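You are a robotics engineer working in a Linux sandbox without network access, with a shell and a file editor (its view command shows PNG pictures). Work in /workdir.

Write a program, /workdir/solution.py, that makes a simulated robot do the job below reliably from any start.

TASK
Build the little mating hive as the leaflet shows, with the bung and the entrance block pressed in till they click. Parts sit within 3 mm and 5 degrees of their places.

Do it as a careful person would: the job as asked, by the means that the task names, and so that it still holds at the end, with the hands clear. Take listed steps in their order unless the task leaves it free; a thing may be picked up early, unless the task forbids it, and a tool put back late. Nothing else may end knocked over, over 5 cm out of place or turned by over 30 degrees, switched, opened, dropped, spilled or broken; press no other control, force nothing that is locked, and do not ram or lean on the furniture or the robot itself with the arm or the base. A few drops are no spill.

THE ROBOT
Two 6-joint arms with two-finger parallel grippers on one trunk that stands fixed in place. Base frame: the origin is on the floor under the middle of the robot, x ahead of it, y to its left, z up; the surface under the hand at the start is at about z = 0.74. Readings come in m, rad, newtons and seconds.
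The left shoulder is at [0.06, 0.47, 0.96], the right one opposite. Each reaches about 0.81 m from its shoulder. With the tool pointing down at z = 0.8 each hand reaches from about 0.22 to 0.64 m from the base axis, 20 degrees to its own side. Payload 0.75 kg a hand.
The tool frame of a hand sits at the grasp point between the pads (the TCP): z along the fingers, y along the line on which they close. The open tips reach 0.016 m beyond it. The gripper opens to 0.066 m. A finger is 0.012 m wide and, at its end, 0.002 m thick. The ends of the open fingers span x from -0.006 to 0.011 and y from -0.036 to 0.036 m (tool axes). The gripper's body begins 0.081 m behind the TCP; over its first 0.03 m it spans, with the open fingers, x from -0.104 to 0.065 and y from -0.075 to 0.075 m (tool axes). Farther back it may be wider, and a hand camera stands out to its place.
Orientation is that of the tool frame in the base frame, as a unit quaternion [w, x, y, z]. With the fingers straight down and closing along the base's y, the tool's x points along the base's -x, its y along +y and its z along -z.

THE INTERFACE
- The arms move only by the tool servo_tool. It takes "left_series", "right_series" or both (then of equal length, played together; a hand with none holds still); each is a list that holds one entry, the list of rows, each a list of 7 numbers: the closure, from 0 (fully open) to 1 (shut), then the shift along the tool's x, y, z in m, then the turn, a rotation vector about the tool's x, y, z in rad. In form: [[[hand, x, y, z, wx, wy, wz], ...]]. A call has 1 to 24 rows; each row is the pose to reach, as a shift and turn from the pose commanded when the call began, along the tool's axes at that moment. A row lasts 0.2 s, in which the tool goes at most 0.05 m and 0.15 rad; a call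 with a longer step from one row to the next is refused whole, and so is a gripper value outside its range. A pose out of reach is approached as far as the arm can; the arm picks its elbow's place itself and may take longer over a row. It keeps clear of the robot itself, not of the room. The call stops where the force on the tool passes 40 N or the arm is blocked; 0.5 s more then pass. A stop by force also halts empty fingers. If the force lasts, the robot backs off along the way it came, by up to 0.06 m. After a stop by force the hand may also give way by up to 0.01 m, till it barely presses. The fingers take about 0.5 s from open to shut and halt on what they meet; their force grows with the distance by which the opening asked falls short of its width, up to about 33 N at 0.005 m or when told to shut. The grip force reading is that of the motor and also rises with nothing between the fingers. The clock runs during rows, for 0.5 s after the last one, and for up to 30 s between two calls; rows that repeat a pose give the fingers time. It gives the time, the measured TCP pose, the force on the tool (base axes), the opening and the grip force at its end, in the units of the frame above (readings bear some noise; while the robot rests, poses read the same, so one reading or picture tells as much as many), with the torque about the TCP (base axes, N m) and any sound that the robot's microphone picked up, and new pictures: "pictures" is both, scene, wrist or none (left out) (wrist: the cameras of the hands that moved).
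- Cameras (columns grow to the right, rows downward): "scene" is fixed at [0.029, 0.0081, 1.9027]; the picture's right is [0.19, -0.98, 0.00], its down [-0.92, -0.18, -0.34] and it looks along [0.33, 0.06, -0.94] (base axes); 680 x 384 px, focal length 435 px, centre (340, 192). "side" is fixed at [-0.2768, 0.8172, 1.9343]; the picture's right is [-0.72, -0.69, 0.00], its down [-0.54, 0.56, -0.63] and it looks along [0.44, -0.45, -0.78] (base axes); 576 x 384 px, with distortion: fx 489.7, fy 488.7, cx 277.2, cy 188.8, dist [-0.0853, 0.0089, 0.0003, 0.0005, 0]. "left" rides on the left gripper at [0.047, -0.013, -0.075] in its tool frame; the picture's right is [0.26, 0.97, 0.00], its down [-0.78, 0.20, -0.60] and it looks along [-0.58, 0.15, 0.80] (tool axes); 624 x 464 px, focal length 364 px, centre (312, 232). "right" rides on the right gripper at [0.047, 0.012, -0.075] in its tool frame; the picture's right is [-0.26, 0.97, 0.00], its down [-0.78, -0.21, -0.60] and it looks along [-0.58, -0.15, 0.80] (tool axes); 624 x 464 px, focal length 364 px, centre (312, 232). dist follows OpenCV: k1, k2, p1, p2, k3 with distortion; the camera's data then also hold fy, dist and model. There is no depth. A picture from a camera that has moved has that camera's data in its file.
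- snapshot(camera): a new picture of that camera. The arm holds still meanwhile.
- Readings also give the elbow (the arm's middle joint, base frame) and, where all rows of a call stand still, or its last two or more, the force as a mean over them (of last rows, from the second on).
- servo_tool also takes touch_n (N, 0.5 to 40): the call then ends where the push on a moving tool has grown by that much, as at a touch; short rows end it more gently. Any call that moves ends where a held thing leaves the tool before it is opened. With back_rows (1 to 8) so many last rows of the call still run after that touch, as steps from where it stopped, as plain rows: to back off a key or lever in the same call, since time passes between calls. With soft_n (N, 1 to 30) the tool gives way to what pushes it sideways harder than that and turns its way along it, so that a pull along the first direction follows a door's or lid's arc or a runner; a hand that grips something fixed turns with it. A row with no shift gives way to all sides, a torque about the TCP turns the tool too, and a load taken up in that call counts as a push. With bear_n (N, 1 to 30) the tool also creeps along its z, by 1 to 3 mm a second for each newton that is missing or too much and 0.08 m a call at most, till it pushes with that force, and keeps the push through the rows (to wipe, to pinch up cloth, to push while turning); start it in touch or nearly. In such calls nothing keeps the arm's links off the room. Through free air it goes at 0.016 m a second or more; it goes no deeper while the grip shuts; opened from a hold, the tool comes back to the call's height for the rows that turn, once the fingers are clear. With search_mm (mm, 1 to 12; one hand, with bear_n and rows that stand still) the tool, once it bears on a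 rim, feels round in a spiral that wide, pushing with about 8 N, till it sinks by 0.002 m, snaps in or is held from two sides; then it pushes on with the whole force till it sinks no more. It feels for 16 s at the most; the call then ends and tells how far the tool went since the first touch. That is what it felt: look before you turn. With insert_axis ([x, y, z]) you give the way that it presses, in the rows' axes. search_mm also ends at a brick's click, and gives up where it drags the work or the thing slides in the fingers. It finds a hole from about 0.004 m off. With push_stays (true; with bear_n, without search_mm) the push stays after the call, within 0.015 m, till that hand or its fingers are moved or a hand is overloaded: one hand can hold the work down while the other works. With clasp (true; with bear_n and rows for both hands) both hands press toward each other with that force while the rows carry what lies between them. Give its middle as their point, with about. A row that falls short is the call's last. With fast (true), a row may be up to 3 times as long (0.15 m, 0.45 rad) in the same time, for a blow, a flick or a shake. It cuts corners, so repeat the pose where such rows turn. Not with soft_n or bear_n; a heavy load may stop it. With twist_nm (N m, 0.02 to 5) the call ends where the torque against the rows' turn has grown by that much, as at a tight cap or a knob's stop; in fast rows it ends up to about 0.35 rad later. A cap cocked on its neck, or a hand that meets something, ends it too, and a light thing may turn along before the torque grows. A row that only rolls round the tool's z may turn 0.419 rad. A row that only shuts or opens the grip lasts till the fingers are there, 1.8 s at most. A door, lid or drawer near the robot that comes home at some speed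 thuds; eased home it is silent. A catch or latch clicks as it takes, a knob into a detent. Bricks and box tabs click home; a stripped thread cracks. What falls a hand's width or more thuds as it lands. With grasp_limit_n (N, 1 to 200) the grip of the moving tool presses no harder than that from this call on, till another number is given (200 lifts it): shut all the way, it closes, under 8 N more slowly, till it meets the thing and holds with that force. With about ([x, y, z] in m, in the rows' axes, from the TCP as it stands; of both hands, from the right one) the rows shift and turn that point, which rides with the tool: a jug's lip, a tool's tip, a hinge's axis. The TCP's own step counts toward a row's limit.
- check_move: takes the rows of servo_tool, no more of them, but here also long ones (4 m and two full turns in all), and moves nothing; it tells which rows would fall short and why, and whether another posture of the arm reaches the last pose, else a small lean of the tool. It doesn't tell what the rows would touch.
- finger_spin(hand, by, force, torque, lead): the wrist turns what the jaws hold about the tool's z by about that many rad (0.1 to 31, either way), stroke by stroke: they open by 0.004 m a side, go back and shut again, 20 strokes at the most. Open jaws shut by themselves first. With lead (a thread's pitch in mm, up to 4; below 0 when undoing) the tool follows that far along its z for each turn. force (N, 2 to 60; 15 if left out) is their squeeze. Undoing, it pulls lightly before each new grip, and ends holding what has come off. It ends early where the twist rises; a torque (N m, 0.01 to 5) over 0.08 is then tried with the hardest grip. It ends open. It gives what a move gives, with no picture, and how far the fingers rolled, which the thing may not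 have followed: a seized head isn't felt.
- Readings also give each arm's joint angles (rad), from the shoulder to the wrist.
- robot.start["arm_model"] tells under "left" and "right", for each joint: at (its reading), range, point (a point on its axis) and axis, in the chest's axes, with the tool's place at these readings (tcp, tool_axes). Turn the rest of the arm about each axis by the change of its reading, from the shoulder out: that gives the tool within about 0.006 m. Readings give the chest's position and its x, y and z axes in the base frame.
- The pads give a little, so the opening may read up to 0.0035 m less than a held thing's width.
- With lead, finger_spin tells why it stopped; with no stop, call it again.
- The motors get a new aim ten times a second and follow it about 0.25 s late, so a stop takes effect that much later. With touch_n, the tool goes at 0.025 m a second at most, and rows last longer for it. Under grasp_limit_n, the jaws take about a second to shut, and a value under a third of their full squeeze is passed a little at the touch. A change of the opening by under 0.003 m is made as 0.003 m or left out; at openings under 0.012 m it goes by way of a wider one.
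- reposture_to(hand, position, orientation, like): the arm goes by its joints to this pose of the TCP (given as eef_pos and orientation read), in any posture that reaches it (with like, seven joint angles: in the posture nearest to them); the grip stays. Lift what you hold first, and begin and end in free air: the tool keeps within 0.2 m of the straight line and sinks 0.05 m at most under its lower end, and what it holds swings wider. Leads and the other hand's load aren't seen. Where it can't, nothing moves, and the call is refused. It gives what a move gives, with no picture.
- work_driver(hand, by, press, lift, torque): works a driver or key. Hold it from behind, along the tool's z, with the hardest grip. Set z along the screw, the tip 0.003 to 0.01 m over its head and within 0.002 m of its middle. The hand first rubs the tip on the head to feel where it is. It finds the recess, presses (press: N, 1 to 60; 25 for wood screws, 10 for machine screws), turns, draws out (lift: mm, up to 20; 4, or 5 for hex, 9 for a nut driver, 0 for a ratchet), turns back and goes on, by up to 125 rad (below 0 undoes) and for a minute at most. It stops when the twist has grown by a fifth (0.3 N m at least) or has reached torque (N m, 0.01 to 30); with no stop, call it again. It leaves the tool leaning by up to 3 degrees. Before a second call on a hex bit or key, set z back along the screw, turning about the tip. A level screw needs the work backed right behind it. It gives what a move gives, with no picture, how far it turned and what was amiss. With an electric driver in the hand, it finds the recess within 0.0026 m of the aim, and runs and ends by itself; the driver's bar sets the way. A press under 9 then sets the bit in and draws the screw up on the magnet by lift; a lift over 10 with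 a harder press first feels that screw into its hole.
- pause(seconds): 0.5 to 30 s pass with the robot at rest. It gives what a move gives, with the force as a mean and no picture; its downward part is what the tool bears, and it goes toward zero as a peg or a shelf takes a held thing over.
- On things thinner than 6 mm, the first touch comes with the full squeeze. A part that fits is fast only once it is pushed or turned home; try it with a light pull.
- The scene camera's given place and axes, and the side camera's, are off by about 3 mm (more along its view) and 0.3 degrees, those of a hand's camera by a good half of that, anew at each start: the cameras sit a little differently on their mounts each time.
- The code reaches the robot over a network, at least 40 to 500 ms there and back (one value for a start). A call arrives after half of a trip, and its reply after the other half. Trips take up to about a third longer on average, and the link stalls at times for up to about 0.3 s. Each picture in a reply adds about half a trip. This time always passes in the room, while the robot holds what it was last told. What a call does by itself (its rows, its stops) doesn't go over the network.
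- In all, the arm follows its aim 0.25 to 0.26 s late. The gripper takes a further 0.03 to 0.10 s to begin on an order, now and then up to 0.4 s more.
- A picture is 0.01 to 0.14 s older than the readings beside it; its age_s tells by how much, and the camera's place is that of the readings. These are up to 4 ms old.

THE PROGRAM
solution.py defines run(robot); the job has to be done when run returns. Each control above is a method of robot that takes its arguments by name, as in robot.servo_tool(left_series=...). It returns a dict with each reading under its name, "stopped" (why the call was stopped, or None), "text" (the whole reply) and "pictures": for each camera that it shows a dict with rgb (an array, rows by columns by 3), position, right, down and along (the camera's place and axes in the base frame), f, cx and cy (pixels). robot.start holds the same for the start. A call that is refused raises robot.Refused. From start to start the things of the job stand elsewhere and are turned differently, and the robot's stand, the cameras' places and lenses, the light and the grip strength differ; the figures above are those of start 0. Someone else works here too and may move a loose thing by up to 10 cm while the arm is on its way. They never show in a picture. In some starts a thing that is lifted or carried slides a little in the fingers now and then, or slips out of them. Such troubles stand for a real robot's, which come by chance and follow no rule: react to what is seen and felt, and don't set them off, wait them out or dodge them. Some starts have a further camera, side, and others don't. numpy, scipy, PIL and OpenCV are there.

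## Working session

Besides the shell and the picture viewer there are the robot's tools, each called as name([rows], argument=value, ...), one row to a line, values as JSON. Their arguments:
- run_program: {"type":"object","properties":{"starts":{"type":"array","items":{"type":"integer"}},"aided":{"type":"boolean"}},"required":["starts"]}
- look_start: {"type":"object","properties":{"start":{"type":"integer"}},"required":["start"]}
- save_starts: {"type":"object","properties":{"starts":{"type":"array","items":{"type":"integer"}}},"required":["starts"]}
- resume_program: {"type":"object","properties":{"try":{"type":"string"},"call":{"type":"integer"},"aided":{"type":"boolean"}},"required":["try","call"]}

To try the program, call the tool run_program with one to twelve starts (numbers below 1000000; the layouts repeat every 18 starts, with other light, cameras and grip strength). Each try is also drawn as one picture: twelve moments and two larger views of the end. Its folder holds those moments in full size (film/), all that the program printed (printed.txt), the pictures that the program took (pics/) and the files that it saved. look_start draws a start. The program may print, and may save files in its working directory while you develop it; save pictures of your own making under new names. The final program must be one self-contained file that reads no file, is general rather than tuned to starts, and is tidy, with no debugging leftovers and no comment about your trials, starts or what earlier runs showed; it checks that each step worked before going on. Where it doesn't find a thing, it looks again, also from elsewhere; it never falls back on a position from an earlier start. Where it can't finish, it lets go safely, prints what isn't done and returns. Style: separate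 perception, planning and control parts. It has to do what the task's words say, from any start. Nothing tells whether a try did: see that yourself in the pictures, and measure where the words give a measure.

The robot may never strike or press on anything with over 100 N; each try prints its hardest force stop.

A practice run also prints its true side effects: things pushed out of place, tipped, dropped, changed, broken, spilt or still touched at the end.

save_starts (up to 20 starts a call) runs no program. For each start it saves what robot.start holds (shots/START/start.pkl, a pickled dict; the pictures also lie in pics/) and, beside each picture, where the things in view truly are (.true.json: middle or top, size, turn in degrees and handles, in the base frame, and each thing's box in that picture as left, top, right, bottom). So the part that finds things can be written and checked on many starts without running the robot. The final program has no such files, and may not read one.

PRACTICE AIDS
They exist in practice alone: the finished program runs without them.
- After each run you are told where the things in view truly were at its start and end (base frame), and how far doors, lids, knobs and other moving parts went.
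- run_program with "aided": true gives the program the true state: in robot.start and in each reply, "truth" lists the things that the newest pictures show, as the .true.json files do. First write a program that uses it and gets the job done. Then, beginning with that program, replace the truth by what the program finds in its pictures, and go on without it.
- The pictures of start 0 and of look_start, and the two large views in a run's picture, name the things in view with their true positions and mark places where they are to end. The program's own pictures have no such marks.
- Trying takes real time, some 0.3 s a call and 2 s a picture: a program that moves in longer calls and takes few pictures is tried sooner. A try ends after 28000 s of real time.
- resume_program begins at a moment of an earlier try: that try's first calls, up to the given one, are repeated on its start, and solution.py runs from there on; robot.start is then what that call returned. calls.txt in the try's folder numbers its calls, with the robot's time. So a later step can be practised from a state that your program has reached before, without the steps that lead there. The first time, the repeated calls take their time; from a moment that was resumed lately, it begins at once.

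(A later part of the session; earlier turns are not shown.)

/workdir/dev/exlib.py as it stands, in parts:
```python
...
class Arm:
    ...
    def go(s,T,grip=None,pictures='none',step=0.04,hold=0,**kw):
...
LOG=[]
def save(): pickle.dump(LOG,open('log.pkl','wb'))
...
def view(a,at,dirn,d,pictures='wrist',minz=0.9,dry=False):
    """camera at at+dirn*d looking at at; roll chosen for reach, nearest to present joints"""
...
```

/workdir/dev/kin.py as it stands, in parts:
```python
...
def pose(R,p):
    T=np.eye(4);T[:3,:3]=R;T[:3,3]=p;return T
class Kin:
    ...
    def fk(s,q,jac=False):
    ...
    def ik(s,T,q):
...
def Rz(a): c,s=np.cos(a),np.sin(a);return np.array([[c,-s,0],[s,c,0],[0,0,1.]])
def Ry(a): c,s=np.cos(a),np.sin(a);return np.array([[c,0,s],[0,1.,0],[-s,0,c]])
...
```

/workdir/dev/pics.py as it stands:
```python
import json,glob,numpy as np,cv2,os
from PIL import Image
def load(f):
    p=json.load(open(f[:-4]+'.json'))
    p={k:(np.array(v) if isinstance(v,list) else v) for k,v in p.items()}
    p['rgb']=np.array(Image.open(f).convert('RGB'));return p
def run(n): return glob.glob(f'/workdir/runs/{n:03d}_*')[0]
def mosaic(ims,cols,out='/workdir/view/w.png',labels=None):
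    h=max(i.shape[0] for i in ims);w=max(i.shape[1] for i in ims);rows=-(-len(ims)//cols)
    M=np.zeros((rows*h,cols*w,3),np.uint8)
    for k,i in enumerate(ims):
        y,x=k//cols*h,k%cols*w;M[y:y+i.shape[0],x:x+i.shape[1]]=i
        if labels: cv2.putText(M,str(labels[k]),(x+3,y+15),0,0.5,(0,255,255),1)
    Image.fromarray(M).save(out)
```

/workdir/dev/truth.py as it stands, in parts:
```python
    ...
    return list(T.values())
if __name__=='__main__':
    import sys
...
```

View /workdir/view/w0.png

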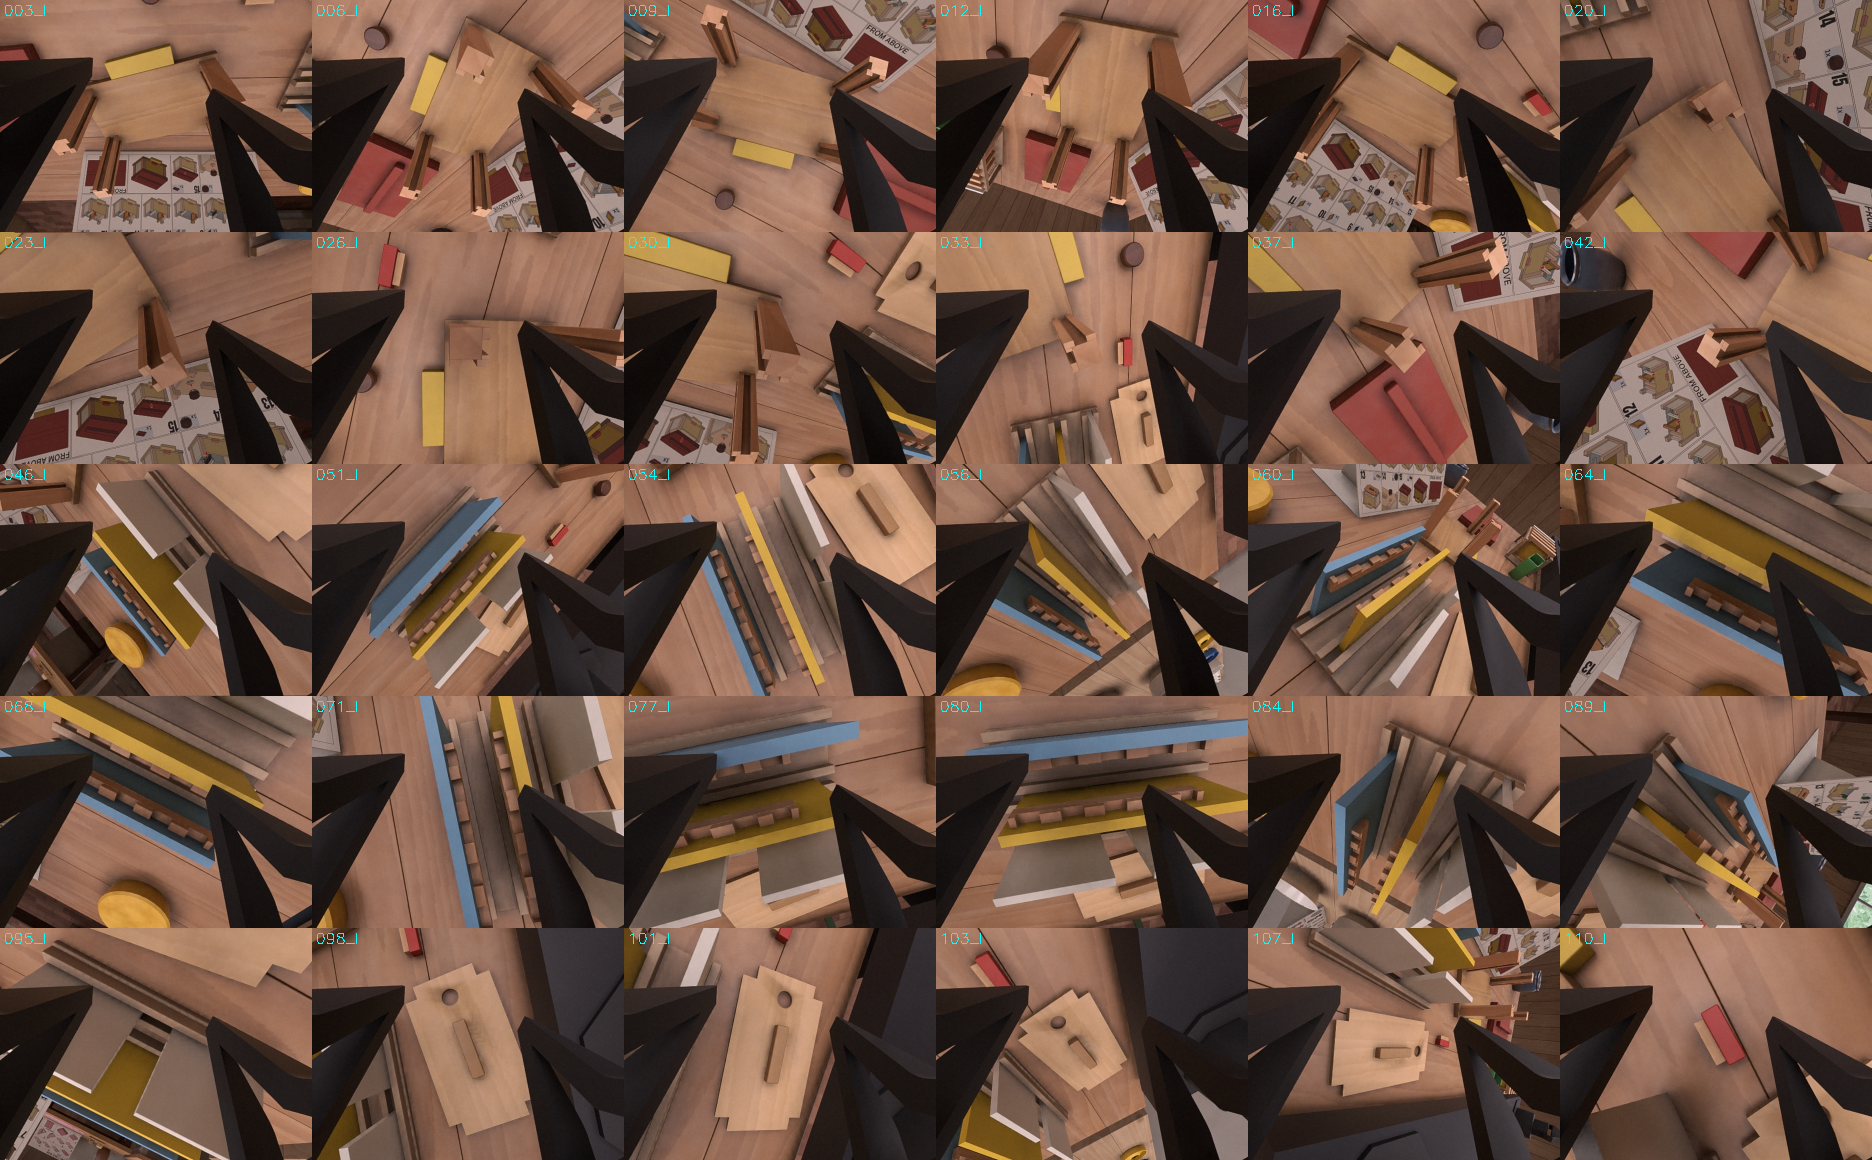

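View /workdir/view/w1.png

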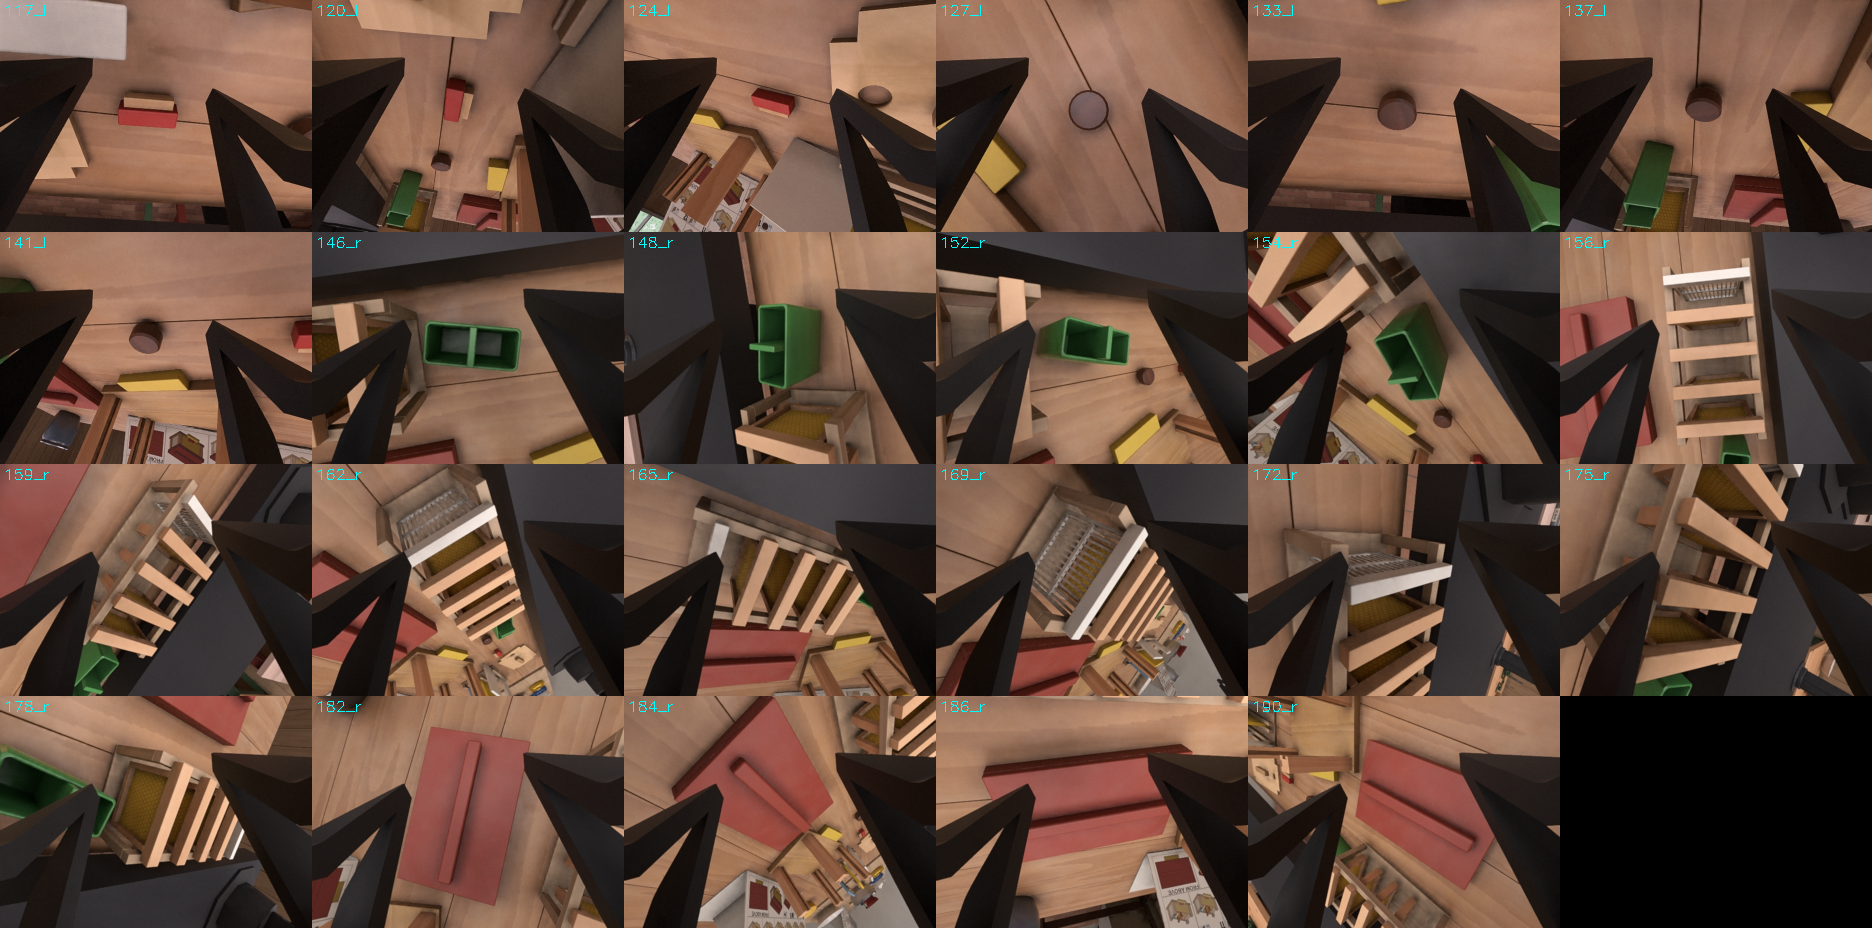

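```bash
cd /workdir; cat > dev/zoom.py <<'E'
import sys; sys.path.insert(0,'/workdir/dev')
from pics import *
def crop(n,name,cx,cy,r,size=480,gain=1.0):
    f=glob.glob(run(n)+f'/pics/{name}*.png')[0]
    im=load(f)['rgb'];s=size/(2*r)
    M=np.array([[s,0,-(cx-r)*s+0.5*s-0.5],[0,s,-(cy-r)*s+0.5*s-0.5]])
    o=np.clip(cv2.warpAffine(im,M,(size,size),flags=cv2.INTER_CUBIC)*gain,0,255).astype('u1')
    st=20 if r<110 else 50
    for u in range(int(np.ceil((cx-r)/st))*st,cx+r,st): x=int((u-cx+r)*s);cv2.line(o,(x,size-6),(x,size),(0,255,255));cv2.putText(o,str(u),(x-10,size-9),0,0.35,(0,255,255))
    for u in range(int(np.ceil((cy-r)/st))*st,cy+r,st): x=int((u-cy+r)*s);cv2.line(o,(size-6,x),(size,x),(0,255,255));cv2.putText(o,str(u),(size-30,x+4),0,0.35,(0,255,255))
    return o
if __name__=='__main__':
    n=int(sys.argv[1]);specs=[a.split(',') for a in sys.argv[2:]]
    mosaic([crop(n,s[0],*map(int,s[1:4]),gain=float(s[4]) if len(s)>4 else 1.2) for s in specs],3 if len(specs)!=4 else 2,labels=[s[0] for s in specs])
E
python3 dev/zoom.py 5 042,315,235,55 037,315,240,55 026,315,225,55 020,320,210,60 037,490,60,55 009,180,40,45
```

```text
(no output)
```

View /workdir/view/w.png

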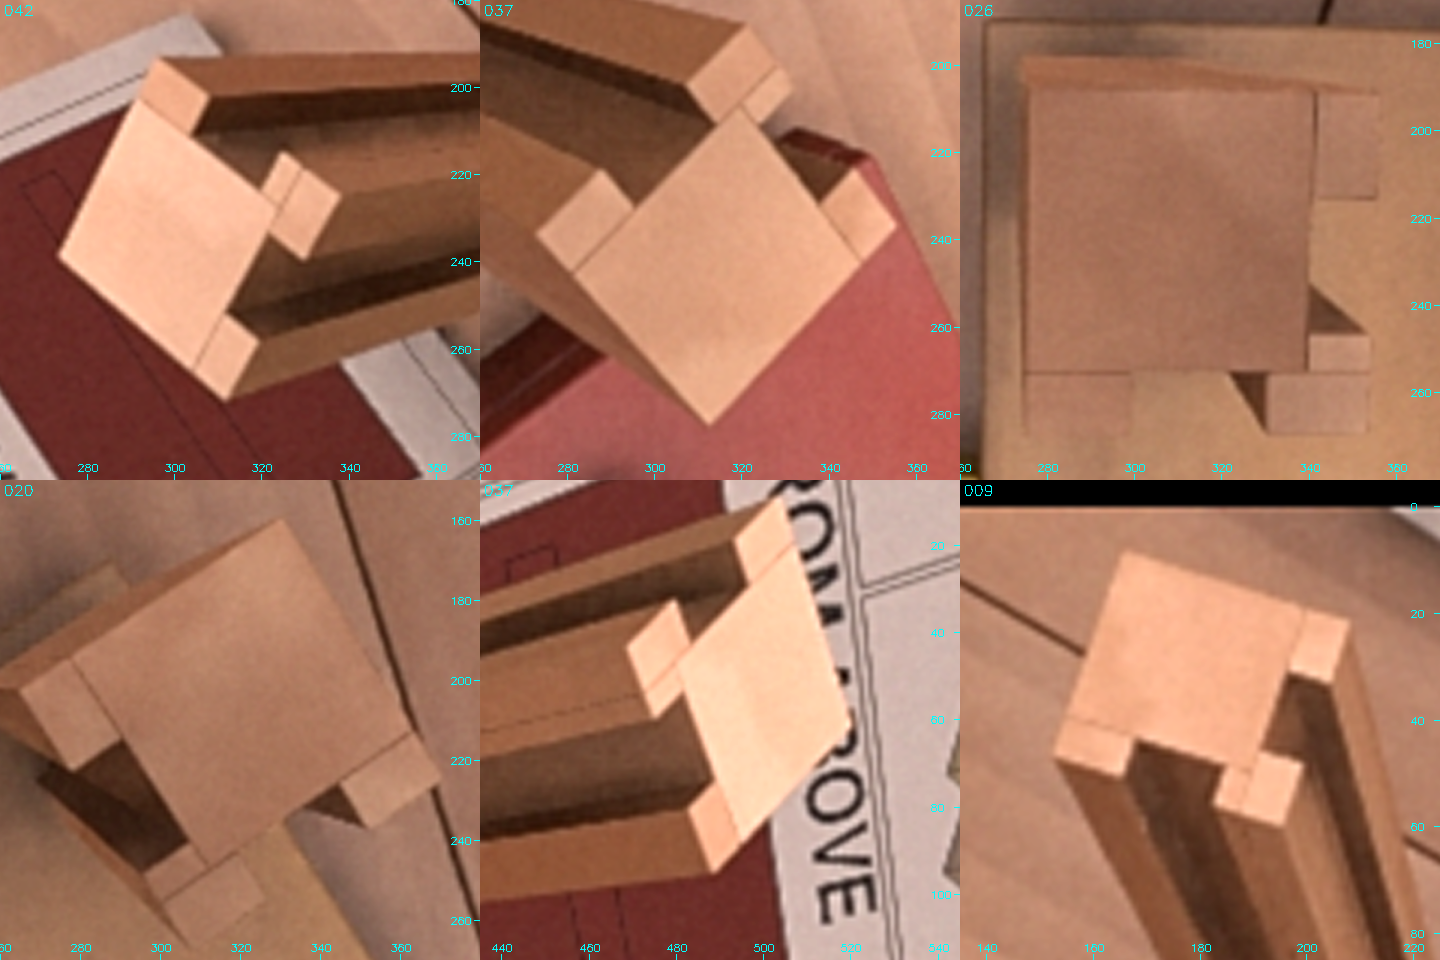

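```bash
cd /workdir; cat > /tmp/a.py <<'E'
import sys; sys.path.insert(0,'dev')
from kin import *
import pickle
np.set_printoptions(precision=3,suppress=True,linewidth=170)
S=pickle.load(open('shots/12/start.pkl','rb'))
L=pickle.load(open('runs/005_start12/log.pkl','rb'))
prev={}
for e in L[:45]:
    h=e['h'];k=Kin(S,h);o=e['o'];q=np.array(o[h+'_joint angles'])[k.use]
    qc,ok=k.ik(e['cmd'],q)
    T=k.fk(q)
    if h in prev: print(h[0],q,'dq',np.sign(qc-prev[h]).astype(int),'err',((q-qc)*1e3).round(0),((T[:3,3]-o[h+'_eef_pos'])*1e3).round(1))
    prev[h]=qc
print(L[3]['o']['text'])
E
python3 /tmp/a.py
```

```text
l [ 0.695  0.354  1.426 -0.045  1.401 -0.494] dq [-1 -1  1  1 -1 -1] err [ -1.  29. -10.  10.   4.   2.] [-0.4 -0.3 -0. ]
l [ 1.014  0.522  1.182 -0.798  1.351 -1.74 ] dq [ 1  1 -1 -1 -1 -1] err [-2. -6.  0. 10.  1.  3.] [0.3 0.4 0.1]
l [ 0.424  0.414  1.442  0.208  1.325 -1.15 ] dq [-1 -1  1  1 -1  1] err [ -1.  34.  -4.  13.   2. -10.] [-0.2  0.2 -0.5]
l [ 1.049  0.56   1.143 -0.159  1.3    1.517] dq [ 1  1 -1 -1 -1  1] err [ -1. -14.  14.   5.  -6.  -2.] [0.6 0.2 0.5]
l [ 0.71   0.679  1.162 -0.634  1.389 -1.307] dq [-1  1  1 -1  1 -1] err [-1. -7. -6. 12. -1. -3.] [ 0.5  0.6 -0. ]
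l [ 0.562  0.634  1.171 -0.106  1.435 -0.04 ] dq [-1 -1  1  1  1  1] err [ 1. 37. -6. 12.  2. -5.] [ 0.2  0.6 -0.1]
l [ 0.817  0.634  1.222 -0.356  1.679 -0.735] dq [ 1  1  1 -1  1 -1] err [-1. -3.  1.  7. -4. -2.] [ 0.1  0.1 -0. ]
l [0.745 0.499 1.389 0.002 1.421 0.986] dq [-1 -1  1  1 -1  1] err [-1. 31. -8.  6.  4. -7.] [0.4 0.4 0.3]
l [0.545 0.524 1.318 0.379 1.414 1.731] dq [-1  1 -1  1 -1  1] err [-1. -7.  6.  6.  4. -4.] [-0.1  0.7 -0.7]
l [ 1.061  0.878  0.764 -0.653  1.377 -1.07 ] dq [ 1  1 -1 -1 -1 -1] err [-0. -7. -5.  8.  4. -2.] [ 0.1 -0.3  0.8]
l [0.572 0.909 0.702 0.651 1.183 0.735] dq [-1  1 -1  1 -1  1] err [ -0.   7. -18.   5.  11.   8.] [ 0.2  0.4 -0.6]
l [0.55  0.6   1.105 0.674 1.15  0.674] dq [-1 -1  1  1 -1 -1] err [ -1.  41. -14.   7.   9.   2.] [-0.4 -0.1 -0. ]
l [-0.391 -0.319  2.452  0.641  1.03  -0.37 ] dq [-1 -1  1 -1 -1 -1] err [  5.  27. -11.  18.  10.   2.] [ 0.4 -0.  -0. ]
l [-0.447 -0.436  2.487  0.609  1.117 -0.367] dq [-1 -1  1 -1  1  1] err [ 2. 28. -5. 18. -3. -9.] [ 0.1 -0.  -0.4]
l [-0.182  0.475  1.354  0.463  1.48   1.901] dq [ 1  1 -1 -1  1  1] err [ -8.  -3.  14.  19.  -2. -14.] [ 0.1 -0.   0.5]
l [-0.237  0.377  1.644  0.494  1.571  0.499] dq [-1 -1  1  1  1 -1] err [ 1. 37. -0. 11.  2. -2.] [ 0.1 -0.2  0.1]
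l [ 0.382  0.38   1.587 -0.129  1.557  1.1  ] dq [ 1  1 -1 -1 -1  1] err [ -4.   1.  12.  13.  -3. -11.] [0.2 0.7 0.4]
l [ 0.389  0.26   1.688 -0.129  1.58   1.103] dq [ 1 -1  1  1  1  1] err [ -4.  31. -10.  10.  -9. -11.] [-0.2  0.3 -0.3]
l [-0.798  0.469  1.979  1.229  1.567  0.848] dq [-1  1  1  1 -1 -1] err [ 9.  6.  1.  7.  4. -2.] [0.1 0.2 0. ]
l [-0.852  0.379  2.108  1.199  1.595  0.829] dq [-1 -1  1 -1  1 -1] err [  9.  46.   2.  19.  -2. -11.] [0.3 0.4 0.2]
l [-0.007  0.332  1.812  0.278  1.134 -0.059] dq [ 1 -1 -1 -1 -1 -1] err [ 4. 32. 13. 22. -1. -2.] [ 0.1 -0.  -0. ]
l [-0.026  0.117  1.861  0.26   1.274 -0.042] dq [-1 -1  1 -1  1  1] err [ -2.  26.   7.  20. -13. -14.] [ 0.2  0.5 -0. ]
l [-0.209  0.316  1.777  0.251  1.192 -0.243] dq [-1  1 -1 -1 -1 -1] err [ -3.  -9.  17.  23.   3. -11.] [ 0.3 -0.   0.1]
l [-0.225  0.152  1.819  0.237  1.328 -0.225] dq [-1 -1  1 -1  1  1] err [ -8.  35.   0.  21.  -8. -17.] [-0.   0.2 -0.3]
l [-0.244  0.471  1.642  0.597  1.349  0.545] dq [-1  1 -1  1  1  1] err [ 2. -2. 12. 13.  3. -6.] [ 0.2 -0.3  0.2]
l [-0.274  0.305  1.728  0.581  1.447  0.578] dq [-1 -1  1 -1  1  1] err [ -1.  47.  -5.  16.  -7. -15.] [0.1 0.1 0.3]
l [0.028 0.271 1.911 0.232 0.812 2.536] dq [ 1 -1  1 -1 -1  1] err [ -2.  30.  -0.  22.   1. -14.] [ 0.  -0.3  0.1]
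l [0.016 0.038 1.957 0.206 0.99  2.567] dq [-1 -1  1 -1  1  1] err [ -5.  31.  -3.  23.  -5. -20.] [-0.1  0.3 -0.2]
l [-0.154  0.243  1.911  0.199  0.836  2.464] dq [-1  1 -1 -1 -1 -1] err [ -3.  -2.  10.  26.  12. -16.] [-0.2  0.3 -0.3]
l [-0.164  0.051  1.937  0.178  1.012  2.491] dq [-1 -1  1 -1  1  1] err [ -6.  39. -13.  27.   4. -19.] [0.3 0.2 0.1]
l [ 0.511  0.291  1.957 -0.552  0.754  2.433] dq [ 1  1  1 -1 -1 -1] err [ -2. -14.  -3.  19.  -0. -11.] [0.2 0.5 0.3]
l [ 0.536  0.049  1.979 -0.457  0.981  2.306] dq [ 1 -1  1  1  1 -1] err [  1.  33. -14.   8.  -5.   7.] [-0.1  0.4 -0.1]
l [-0.607  0.314  2.091  1.131  0.744  2.346] dq [-1  1  1  1 -1  1] err [10.  4.  1. 16. 10. -4.] [-0.1 -0.4  0.1]
l [-0.654  0.026  2.147  0.915  0.906  2.621] dq [-1 -1  1 -1  1  1] err [  1.  33.   2.  19.   6. -11.] [ 0.1 -0.7  0.1]
l [-0.23  -0.066  2.662  0.916  0.414 -1.028] dq [ 1 -1  1 -1 -1 -1] err [  1.  24.  -5.  38.  12. -26.] [ 0.3  0.3 -0. ]
l [-0.272 -0.541  2.536  0.428  0.93  -0.466] dq [-1 -1 -1 -1  1  1] err [ -5.  22.  15.  31.  -4. -21.] [0.3 0.2 0.3]
l [-0.281 -0.25   2.529  0.609  1.223  0.415] dq [-1  1 -1  1  1  1] err [ -4.  -1.   9.   9.   2. -17.] [-0.4  0.  -0.1]
l [-0.183  0.089  2.196  0.606  1.255  1.251] dq [ 1  1 -1 -1  1  1] err [ -3.  -4.  11.  17.   2. -21.] [-0.2 -0.1 -0. ]
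l [0.796 0.14  1.92  0.075 1.419 1.703] dq [ 1  1 -1 -1  1  1] err [ -1. -16.   8.   9.  -3.  -3.] [ 0.   0.1 -0. ]
l [-1.162 -0.068  2.478  0.89   1.265  1.642] dq [-1 -1  1  1 -1 -1] err [ 2. 33.  1.  8.  8. -7.] [0.3 0.9 0.2]
l [0.396 0.347 2.203 0.867 0.834 0.452] dq [ 1  1 -1 -1 -1 -1] err [ -8. -18.  -0.  -3.  11.  12.] [-0.1  0.1 -0. ]
l [ 0.365 -0.033  2.227  0.674  1.136  0.742] dq [-1 -1  1 -1  1  1] err [ -1.  17.  16.  10.  -1. -13.] [-0.1 -0.1  0.1]
l [ 0.665  0.38   2.012 -0.047  0.744 -2.651] dq [ 1  1 -1 -1 -1 -1] err [ -3. -14.   8.  14.   1.  -6.] [0.  0.2 0.3]
time: 15.8
left_eef_pos: [0.4549, 0.099, 1.0096]
left_orientation: [-0.099, 0.917, 0.11, 0.371]
left_ft_force: [-7.6, 9.9, -0.1]
left_wrist_torque: [0.09, 0.17, 0.25]
left_width: 0.0659
left_finger_force: 0.1
left_joint angles: [1.014, 0.522, 0.0, 1.182, -0.798, 1.351, -1.74]
left_elbow: [0.166, 0.2991, 1.1899]
right_eef_pos: [0.3536, -0.3513, 1.0446]
right_orientation: [-0.01, -0.001, 1.0, -0.003]
right_ft_force: [6.7, 3.8, 0.9]
right_wrist_torque: [0.02, -0.15, -0.01]
right_width: 0.0659
right_finger_force: 0.0
right_joint angles: [0.384, -0.124, 0.0, 1.765, 0.0, 1.524, 0.382]
right_elbow: [0.0799, -0.4621, 1.2651]
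left joints allow a turn about the tool's z of: [1.222, -4.712]
chest position: [0.0001, 0.0002, 0.96]
chest axes: [[1.0, 0.0, 0.0], [0.0, 1.0, 0.0], [0.0, 0.0, 1.0]]
```

```bash
cd /workdir; cat > dev/ex1.py <<'E'
def sph(az,el): az,el=np.radians([az,el]);return np.array([np.cos(el)*np.cos(az),np.cos(el)*np.sin(az),np.sin(el)])
import io,contextlib
def run(robot):
  with contextlib.redirect_stdout(io.StringIO()):
    A={h:Arm(robot,h) for h in('left','right')}
    for a in A.values(): a.cmd[:3,:3]=np.diag([-1.,1,-1])
    L,R=A['left'],A['right']
    R.go(pose(R.cmd[:3,:3],[0.35,-0.35,1.05]))
    hv=[t for t in robot.start['truth'] if t['name']=='hive floor'][0]['centre']
    view(L,[hv[0],hv[1],0.8],sph(140,55),0.33,minz=0.93)
    q0=L.k.ik(L.cmd,L.q)[0]
    for j,s in enumerate([0.003,0.008,0.005,0.004,0.004,0.004]):
        q=q0.copy()
        for n,(d,pic) in enumerate([(0.06,1)]+[(-s,0)]*7+[(-s,1)]+[(-0.06,1)]+[(s,0)]*7+[(s,1)]+[(0.001,0)]*4):
            q[j]+=d;L.go(L.k.fk(q),pictures='wrist' if pic else 'none',step=0.045)
        o=robot.pause(seconds=2);LOG.append(dict(h='left',cmd=L.cmd.copy(),o=o))
    save()
E
cat dev/kin.py dev/exlib.py dev/ex1.py > solution.py
```

```text
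(no output)
```

run_program(starts=[12,1], aided=true)

```text
start 12: the program ran to its end; ended at 167 s after 141 calls; force stops 0; side effects: none; picture: runs/006_start12/film.png
truly, at the start (base frame, m): hive floor middle [0.487, 0.097, 0.81], turned -76.0 degrees; blue back wall middle [0.491, 0.47, 0.798], turned -89.0 degrees; white end wall middle [0.382, 0.536, 0.798], turned -89.0 degrees; white end wall middle [0.384, 0.4, 0.798], turned -89.0 degrees; yellow front wall middle [0.443, 0.469, 0.798], turned -89.0 degrees; green feeder middle [0.25, -0.048, 0.788], turned -12.0 degrees; white queen excluder middle [0.255, -0.327, 0.801], turned -91.0 degrees; small comb frame middle [0.259, -0.139, 0.805], turned -91.0 degrees; small comb frame middle [0.258, -0.186, 0.805], turned -91.0 degrees; small comb frame middle [0.257, -0.233, 0.805], turned -91.0 degrees; small comb frame middle [0.256, -0.28, 0.805], turned -91.0 degrees; crown board middle [0.265, 0.419, 0.751], turned -80.0 degrees; red hive roof middle [0.471, -0.211, 0.763], turned -86.0 degrees; red entrance block middle [0.319, 0.246, 0.748], turned -88.0 degrees; feed hole bung middle [0.313, 0.1, 0.751], turned -97.0 degrees; comb holder middle [0.257, -0.233, 0.788], turned -91.0 degrees
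truly, at the end (base frame, m): hive floor middle [0.487, 0.097, 0.81], turned -76.0 degrees; blue back wall middle [0.491, 0.47, 0.798], turned -89.0 degrees; white end wall middle [0.382, 0.536, 0.798], turned -89.0 degrees; white end wall middle [0.384, 0.4, 0.798], turned -89.0 degrees; yellow front wall middle [0.443, 0.469, 0.798], turned -89.0 degrees; green feeder middle [0.25, -0.048, 0.788], turned -12.0 degrees; white queen excluder middle [0.255, -0.327, 0.801], turned -91.0 degrees; small comb frame middle [0.259, -0.139, 0.805], turned -91.0 degrees; small comb frame middle [0.258, -0.186, 0.805], turned -91.0 degrees; small comb frame middle [0.257, -0.233, 0.805], turned -91.0 degrees; small comb frame middle [0.256, -0.28, 0.805], turned -91.0 degrees; crown board middle [0.265, 0.419, 0.751], turned -80.0 degrees; red hive roof middle [0.471, -0.211, 0.763], turned -86.0 degrees; red entrance block middle [0.319, 0.246, 0.748], turned -88.0 degrees; feed hole bung middle [0.313, 0.1, 0.751], turned -97.0 degrees; comb holder middle [0.257, -0.233, 0.788], turned -91.0 degrees

start 1: the program ran to its end; ended at 143 s after 141 calls; force stops 0; side effects: none; picture: runs/006_start1/film.png
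truly, at the start (base frame, m): hive floor middle [0.479, 0.13, 0.81], turned -115.0 degrees; blue back wall middle [0.591, 0.481, 0.798], turned -84.0 degrees; white end wall middle [0.476, 0.537, 0.798], turned -84.0 degrees; white end wall middle [0.491, 0.402, 0.798], turned -84.0 degrees; yellow front wall middle [0.543, 0.476, 0.798], turned -84.0 degrees; green feeder middle [0.29, 0.137, 0.788], turned -26.0 degrees; white queen excluder middle [0.252, -0.309, 0.801], turned -96.0 degrees; small comb frame middle [0.272, -0.122, 0.805], turned -96.0 degrees; small comb frame middle [0.267, -0.169, 0.805], turned -96.0 degrees; small comb frame middle [0.262, -0.216, 0.805], turned -96.0 degrees; small comb frame middle [0.257, -0.263, 0.805], turned -96.0 degrees; crown board middle [0.306, 0.462, 0.751], turned -74.0 degrees; red hive roof middle [0.494, -0.193, 0.763], turned 177.0 degrees; red entrance block middle [0.219, 0.242, 0.748], turned -69.0 degrees; feed hole bung middle [0.296, 0.255, 0.751], turned 28.0 degrees; comb holder middle [0.262, -0.216, 0.788], turned -96.0 degrees
truly, at the end (base frame, m): hive floor middle [0.479, 0.13, 0.81], turned -115.0 degrees; blue back wall middle [0.591, 0.481, 0.798], turned -84.0 degrees; white end wall middle [0.476, 0.537, 0.798], turned -84.0 degrees; white end wall middle [0.491, 0.402, 0.798], turned -84.0 degrees; yellow front wall middle [0.543, 0.476, 0.798], turned -84.0 degrees; green feeder middle [0.29, 0.137, 0.788], turned -26.0 degrees; white queen excluder middle [0.252, -0.309, 0.801], turned -96.0 degrees; small comb frame middle [0.272, -0.122, 0.805], turned -96.0 degrees; small comb frame middle [0.267, -0.169, 0.805], turned -96.0 degrees; small comb frame middle [0.262, -0.216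, 0.805], turned -96.0 degrees; small comb frame middle [0.257, -0.263, 0.805], turned -96.0 degrees; crown board middle [0.306, 0.462, 0.751], turned -74.0 degrees; red hive roof middle [0.494, -0.193, 0.763], turned 177.0 degrees; red entrance block middle [0.219, 0.242, 0.748], turned -69.0 degrees; feed hole bung middle [0.296, 0.255, 0.751], turned 28.0 degrees; comb holder middle [0.262, -0.216, 0.788], turned -96.0 degrees
```

```bash
cd /workdir; ls runs; cat > /tmp/a.py <<'E'
import sys; sys.path.insert(0,'dev')
from kin import *
from pics import run
import pickle
import numpy as np
np.set_printoptions(precision=1,suppress=True,linewidth=200)
from scipy.spatial.transform import Rotation as Rot
for n,st in((6,12),(7,1)):
  S=pickle.load(open(f'shots/{st}/start.pkl','rb'))
  L=pickle.load(open(run(n)+'/log.pkl','rb'));L=[e for e in L if e['h']=='left'][1:]
  k=Kin(S,'left');Q=[];C=[];TT=[]
  for e in L:
    o=e['o'];q=np.array(o['left_joint angles'])[k.use];qq=o['left_orientation']
    T=pose(Rot.from_quat(qq[1:]+qq[:1]).as_matrix(),o['left_eef_pos'])
    F,J,_,_=k.fk(q,True)
    Wt=np.diag([1/.0001]*3+[1/.001]*3)
    e6=np.r_[T[:3,3]-F[:3,3],Rot.from_matrix(T[:3,:3]@F[:3,:3].T).as_rotvec()]
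    q=q+np.linalg.lstsq(np.vstack([Wt@J,np.eye(6)/.0005]),np.r_[Wt@e6,np.zeros(6)],rcond=None)[0]
    Q.append(q);C.append(k.ik(e['cmd'],q)[0]);TT.append(J.T@np.r_[o['left_ft_force'],o['left_wrist_torque']])
  Q,C,TT=map(np.array,(Q,C,TT))
  for j in range(6):
    s=slice(j*23,j*23+23);print('joint',j);print(' cmd',((C[s,j]-C[s,j][0])*1e3).round(0).astype(int));print(' q  ',(Q[s,j]-C[s,j][0])*1e3);
    if n==6: print(' tau',(TT[s,j]*(10 if j>2 else 1)))
    print(' k',np.polyfit(Q[s,j]-C[s,j],TT[s,j],1))
  print(L[0]['o']['time'],L[1]['o']['time'],L[2]['o']['time'],L[3]['o']['time'])
E
python3 /tmp/a.py
```

```text
002_start7
003_start12
004_start12
005_start12
006_start1
006_start12
joint 0
 cmd [  0  -3  -6  -9 -12 -15 -18 -21 -24 -84 -81 -78 -75 -72 -69 -66 -63 -60 -59 -58 -57 -56 -56]
 q   [ -3.7  -2.2  -3.3  -7.9 -10.3 -12.7 -15.9 -19.4 -21.4 -78.6 -80.2 -80.6 -77.6 -75.  -72.3 -67.5 -64.5 -63.1 -61.1 -61.1 -60.2 -59.8 -59.5]
 tau [-0.1 -0.1  0.2  0.3  0.2  0.1  0.4 -0.2  0.4  0.1  0.3 -0.1  0.1 -0.2 -0.1 -0.5 -0.5 -0.1 -0.1  0.1 -0.1 -0.1 -0. ]
 k [44.6  0. ]
joint 1
 cmd [   0   -8  -16  -24  -32  -40  -48  -56  -64 -124 -116 -108 -100  -92  -84  -76  -68  -60  -59  -58  -57  -56  -56]
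 q   [-15.7 -13.6 -13.3 -13.2 -13.4 -13.8 -15.6 -21.1 -31.2 -88.7 -94.  -94.1 -93.8 -93.8 -93.6 -86.7 -79.1 -68.9 -68.8 -68.8 -60.2 -59.7 -58.9]
 tau [-1.3  0.2  1.4  1.   1.7  1.5  0.2  2.1  2.   1.8  1.   0.8  0.4 -0.4 -1.6 -1.3 -1.5  0.1 -0.6 -1.5  1.2  0.8 -0. ]
 k [55.6  0. ]
joint 2
 cmd [   0   -5  -10  -15  -20  -25  -30  -35  -40 -100  -95  -90  -85  -80  -75  -70  -65  -60  -59  -58  -57  -56  -56]
 q   [ -11.2   -6.9  -10.   -13.   -17.5  -22.6  -25.5  -32.1  -39.2  -97.4 -102.6 -102.4  -97.8  -94.4  -87.4  -87.   -83.2  -73.   -70.9  -69.8  -69.6  -66.3  -64.9]
 tau [-3.1  1.3  4.3  1.1  4.5  0.5  4.   3.7  3.5  4.7 -0.4  2.2 -2.7 -1.3 -3.2 -2.4 -2.8 -3.  -2.7 -0.3 -0.  -3.1 -1.9]
 k [319.4   2.3]
joint 3
 cmd [  0  -4  -8 -12 -16 -20 -24 -28 -32 -92 -88 -84 -80 -76 -72 -68 -64 -60 -59 -58 -57 -56 -56]
 q   [ -3.1   2.1  -4.7  -4.7 -11.4 -11.9 -17.1 -17.1 -28.  -86.2 -88.6 -78.5 -78.5 -78.5 -72.8 -71.7 -61.2 -60.6 -61.1 -61.2 -61.4 -50.8 -50.9]
 tau [-4.3 -1.   0.3  1.6 -0.8  1.5  0.7 -0.5 -1.6  0.6 -1.   1.5  1.2 -3.1 -0.5 -1.8 -0.3 -0.7 -0.9 -3.  -1.8 -0.9  1.7]
 k [24.6 -0.1]
joint 4
 cmd [  0  -4  -8 -12 -16 -20 -24 -28 -32 -92 -88 -84 -80 -76 -72 -68 -64 -60 -59 -58 -57 -56 -56]
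 q   [ 10.3  12.5  12.3   3.7   3.6   3.5  -2.9  -3.   -8.4 -66.2 -67.4 -67.4 -67.4 -62.4 -62.3 -50.6 -50.6 -50.6 -50.3 -50.4 -44.4 -41.5 -40.3]
 tau [ 10.4   8.7   9.7  -4.2  11.7   9.7   8.3  19.8   7.1  12.4  12.4   1.2   0.4   4.3   1.7  15.6   0.4 -17.7 -11.2 -13.5  14.7  14.4   8.4]
 k [117.4  -1.4]
joint 5
 cmd [  0  -4  -8 -12 -16 -20 -24 -28 -32 -92 -88 -84 -80 -76 -72 -68 -64 -60 -59 -58 -57 -56 -56]
 q   [ -7.2  -6.   -6.  -13.1 -13.1 -18.3 -18.3 -23.2 -30.  -88.  -88.4 -88.4 -81.  -81.  -77.4 -77.4 -70.  -63.2 -63.2 -63.2 -63.2 -63.2 -62.9]
 tau [-0.7 -0.3  0.   0.5  0.3  0.2  0.4  0.3  0.1  0.1  0.  -0.2 -0.4 -0.4 -0.3 -0.6 -0.4 -0.4  0.2 -0.3 -0.1 -0.1 -0.1]
 k [5.6 0. ]
8.2 9.4 10.4 11.6Traceback (most recent call last):
  File "/tmp/a.py", line 10, in <module>
    L=pickle.load(open(run(n)+'/log.pkl','rb'));L=[e for e in L if e['h']=='left'][1:]
                       ~~~^^^
  File "/workdir/dev/pics.py", line 7, in run
    def run(n): return glob.glob(f'/workdir/runs/{n:03d}_*')[0]
                       ~~~~~~~~~~~~~~~~~~~~~~~~~~~~~~~~~~~~~^^^
IndexError: list index out of range
```

```bash
cd /workdir; sed -i "s|def run(n): .*|def run(n,s=None): return glob.glob(f'/workdir/runs/{n:03d}_' + ('*' if s is None else f'start{s}'))[0]|" dev/pics.py; cat > /tmp/a.py <<'E'
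import sys; sys.path.insert(0,'dev')
from kin import *
from pics import run
import pickle
import numpy as np
import cv2
from PIL import Image
np.set_printoptions(precision=1,suppress=True,linewidth=200)
im=np.full((1200,1700,3),255,'u1')
for n,st in ((0,12),(1,1)):
  S=pickle.load(open(f'shots/{st}/start.pkl','rb'))
  L=pickle.load(open(run(6,st)+'/log.pkl','rb'));L=[e for e in L if e['h']=='left'][1:]
  k=Kin(S,'left');Q=[];C=[];TT=[]
  for e in L:
    o=e['o'];q=np.array(o['left_joint angles'])[k.use]
    F,J,_,_=k.fk(q,True)
    Q.append(q);C.append(k.ik(e['cmd'],q)[0]);TT.append(J.T@np.r_[o['left_ft_force'],o['left_wrist_torque']])
  Q,C,TT=map(np.array,(Q,C,TT));print(C[0].round(2))
  for j in range(6):
    x=np.arange(len(Q))*6+n*850+10
    for y,c in (((C[:,j]-C[-1 if j==0 and 0 else 0,j]+(0.06 if j==0 else 0))*1200,(0,0,255)),((Q[:,j]-C[0,j]+(0.06 if j==0 else 0))*1200,(255,0,0)),(TT[:,j]*[10,10,10,40,40,40][j],(0,160,0))):
        cv2.polylines(im,[np.c_[x,j*200+110-y].astype('i4')],False,c,1,cv2.LINE_AA)
Image.fromarray(im).save('view/w.png')
E
python3 /tmp/a.py
```

```text
[ 0.8  0.2  1.5  0.   1.4 -0.2]
[ 0.7  0.2  1.6  0.   1.4 -0.3]
```

View /workdir/view/w.png

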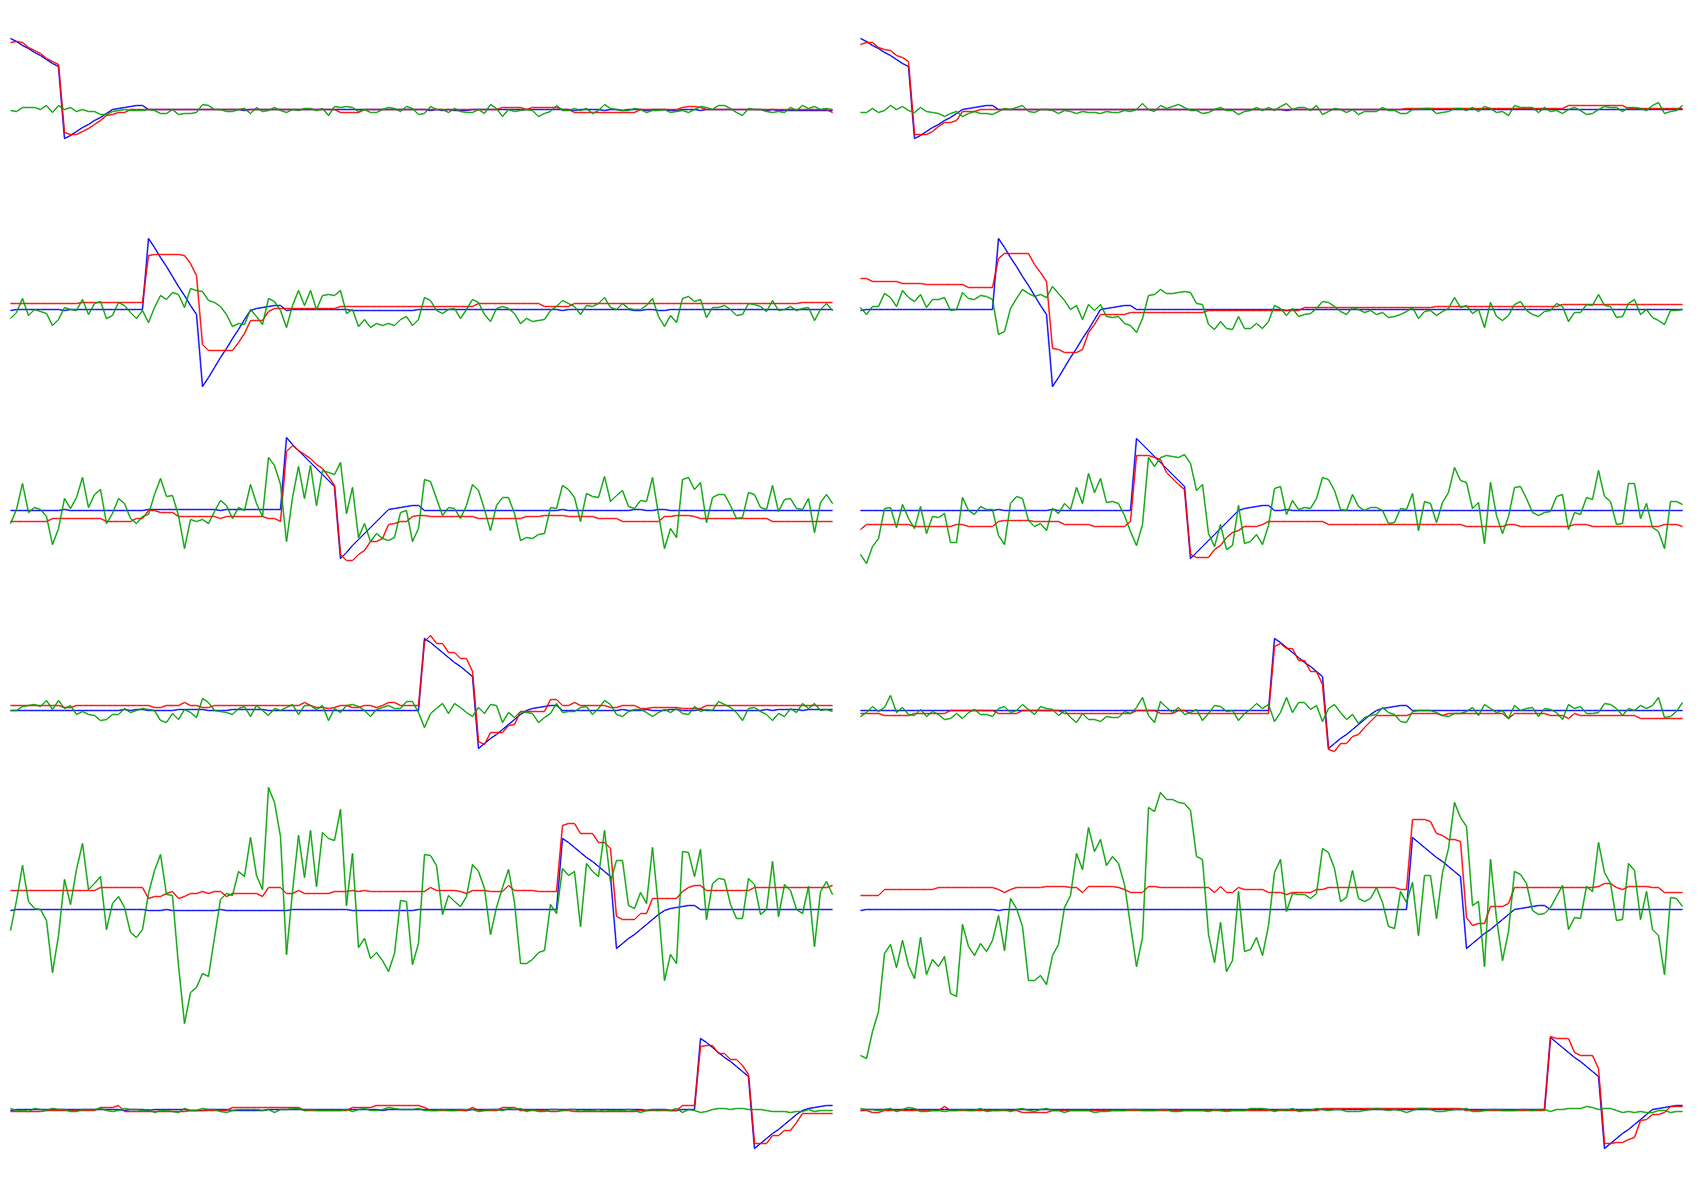

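```bash
cd /workdir; cat > dev/ex1.py <<'E'
import io,contextlib
def run(robot):
  with contextlib.redirect_stdout(io.StringIO()):
    A={h:Arm(robot,h) for h in('left','right')}
    for a in A.values(): a.cmd[:3,:3]=np.diag([-1.,1,-1])
    L,R=A['left'],A['right']
    T0=pose(Rz(-0.9)@Ry(-0.3)@np.diag([-1.,1,-1]),[0.36,0.1,1.0])
    L.go(T0)
    def mv(d,**kw):
        T=L.cmd.copy();T[:3,3]+=d;L.go(T,**kw)
    def pause(t):
        o=robot.pause(seconds=t);LOG.append(dict(h='left',cmd=L.cmd.copy(),o=o))
    def tag(t): LOG.append(t)
    tag('null');[mv([0,0,0]) for i in range(10)]
    tag('pause');[pause(1) for i in range(5)]
    tag('null hold');[mv([0,0,0],hold=10) for i in range(5)]
    tag('down 2');[mv([0,0,-.002]) for i in range(20)]
    tag('down 2 slow');[mv([0,0,-.002],step=0.0002) for i in range(8)]
    tag('down 2 touch');[mv([0,0,-.002],touch_n=30) for i in range(8)]
    tag('up 10');[mv([0,0,.01]) for i in range(6)]
    tag('updown');[mv([0,0,.025*(-1)**i],hold=1) for i in range(12)]
    save()
E
cat dev/kin.py dev/exlib.py dev/ex1.py > solution.py
```

```text
(no output)
```

run_program(starts=[12])

```text
start 12: the program ran to its end; ended at 111 s after 75 calls; force stops 0; side effects: none; picture: runs/007_start12/film.png
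truly, at the start (base frame, m): hive floor middle [0.487, 0.097, 0.81], turned -76.0 degrees; blue back wall middle [0.491, 0.47, 0.798], turned -89.0 degrees; white end wall middle [0.382, 0.536, 0.798], turned -89.0 degrees; white end wall middle [0.384, 0.4, 0.798], turned -89.0 degrees; yellow front wall middle [0.443, 0.469, 0.798], turned -89.0 degrees; green feeder middle [0.25, -0.048, 0.788], turned -12.0 degrees; white queen excluder middle [0.255, -0.327, 0.801], turned -91.0 degrees; small comb frame middle [0.259, -0.139, 0.805], turned -91.0 degrees; small comb frame middle [0.258, -0.186, 0.805], turned -91.0 degrees; small comb frame middle [0.257, -0.233, 0.805], turned -91.0 degrees; small comb frame middle [0.256, -0.28, 0.805], turned -91.0 degrees; crown board middle [0.265, 0.419, 0.751], turned -80.0 degrees; red hive roof middle [0.471, -0.211, 0.763], turned -86.0 degrees; red entrance block middle [0.319, 0.246, 0.748], turned -88.0 degrees; feed hole bung middle [0.313, 0.1, 0.751], turned -97.0 degrees; comb holder middle [0.257, -0.233, 0.788], turned -91.0 degrees
truly, at the end (base frame, m): hive floor middle [0.487, 0.097, 0.81], turned -76.0 degrees; blue back wall middle [0.491, 0.47, 0.798], turned -89.0 degrees; white end wall middle [0.382, 0.536, 0.798], turned -89.0 degrees; white end wall middle [0.384, 0.4, 0.798], turned -89.0 degrees; yellow front wall middle [0.443, 0.469, 0.798], turned -89.0 degrees; green feeder middle [0.25, -0.048, 0.788], turned -12.0 degrees; white queen excluder middle [0.255, -0.327, 0.801], turned -91.0 degrees; small comb frame middle [0.259, -0.139, 0.805], turned -91.0 degrees; small comb frame middle [0.258, -0.186, 0.805], turned -91.0 degrees; small comb frame middle [0.257, -0.233, 0.805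], turned -91.0 degrees; small comb frame middle [0.256, -0.28, 0.805], turned -91.0 degrees; crown board middle [0.265, 0.419, 0.751], turned -80.0 degrees; red hive roof middle [0.471, -0.211, 0.763], turned -86.0 degrees; red entrance block middle [0.319, 0.246, 0.748], turned -88.0 degrees; feed hole bung middle [0.313, 0.1, 0.751], turned -97.0 degrees; comb holder middle [0.257, -0.233, 0.788], turned -91.0 degrees
```

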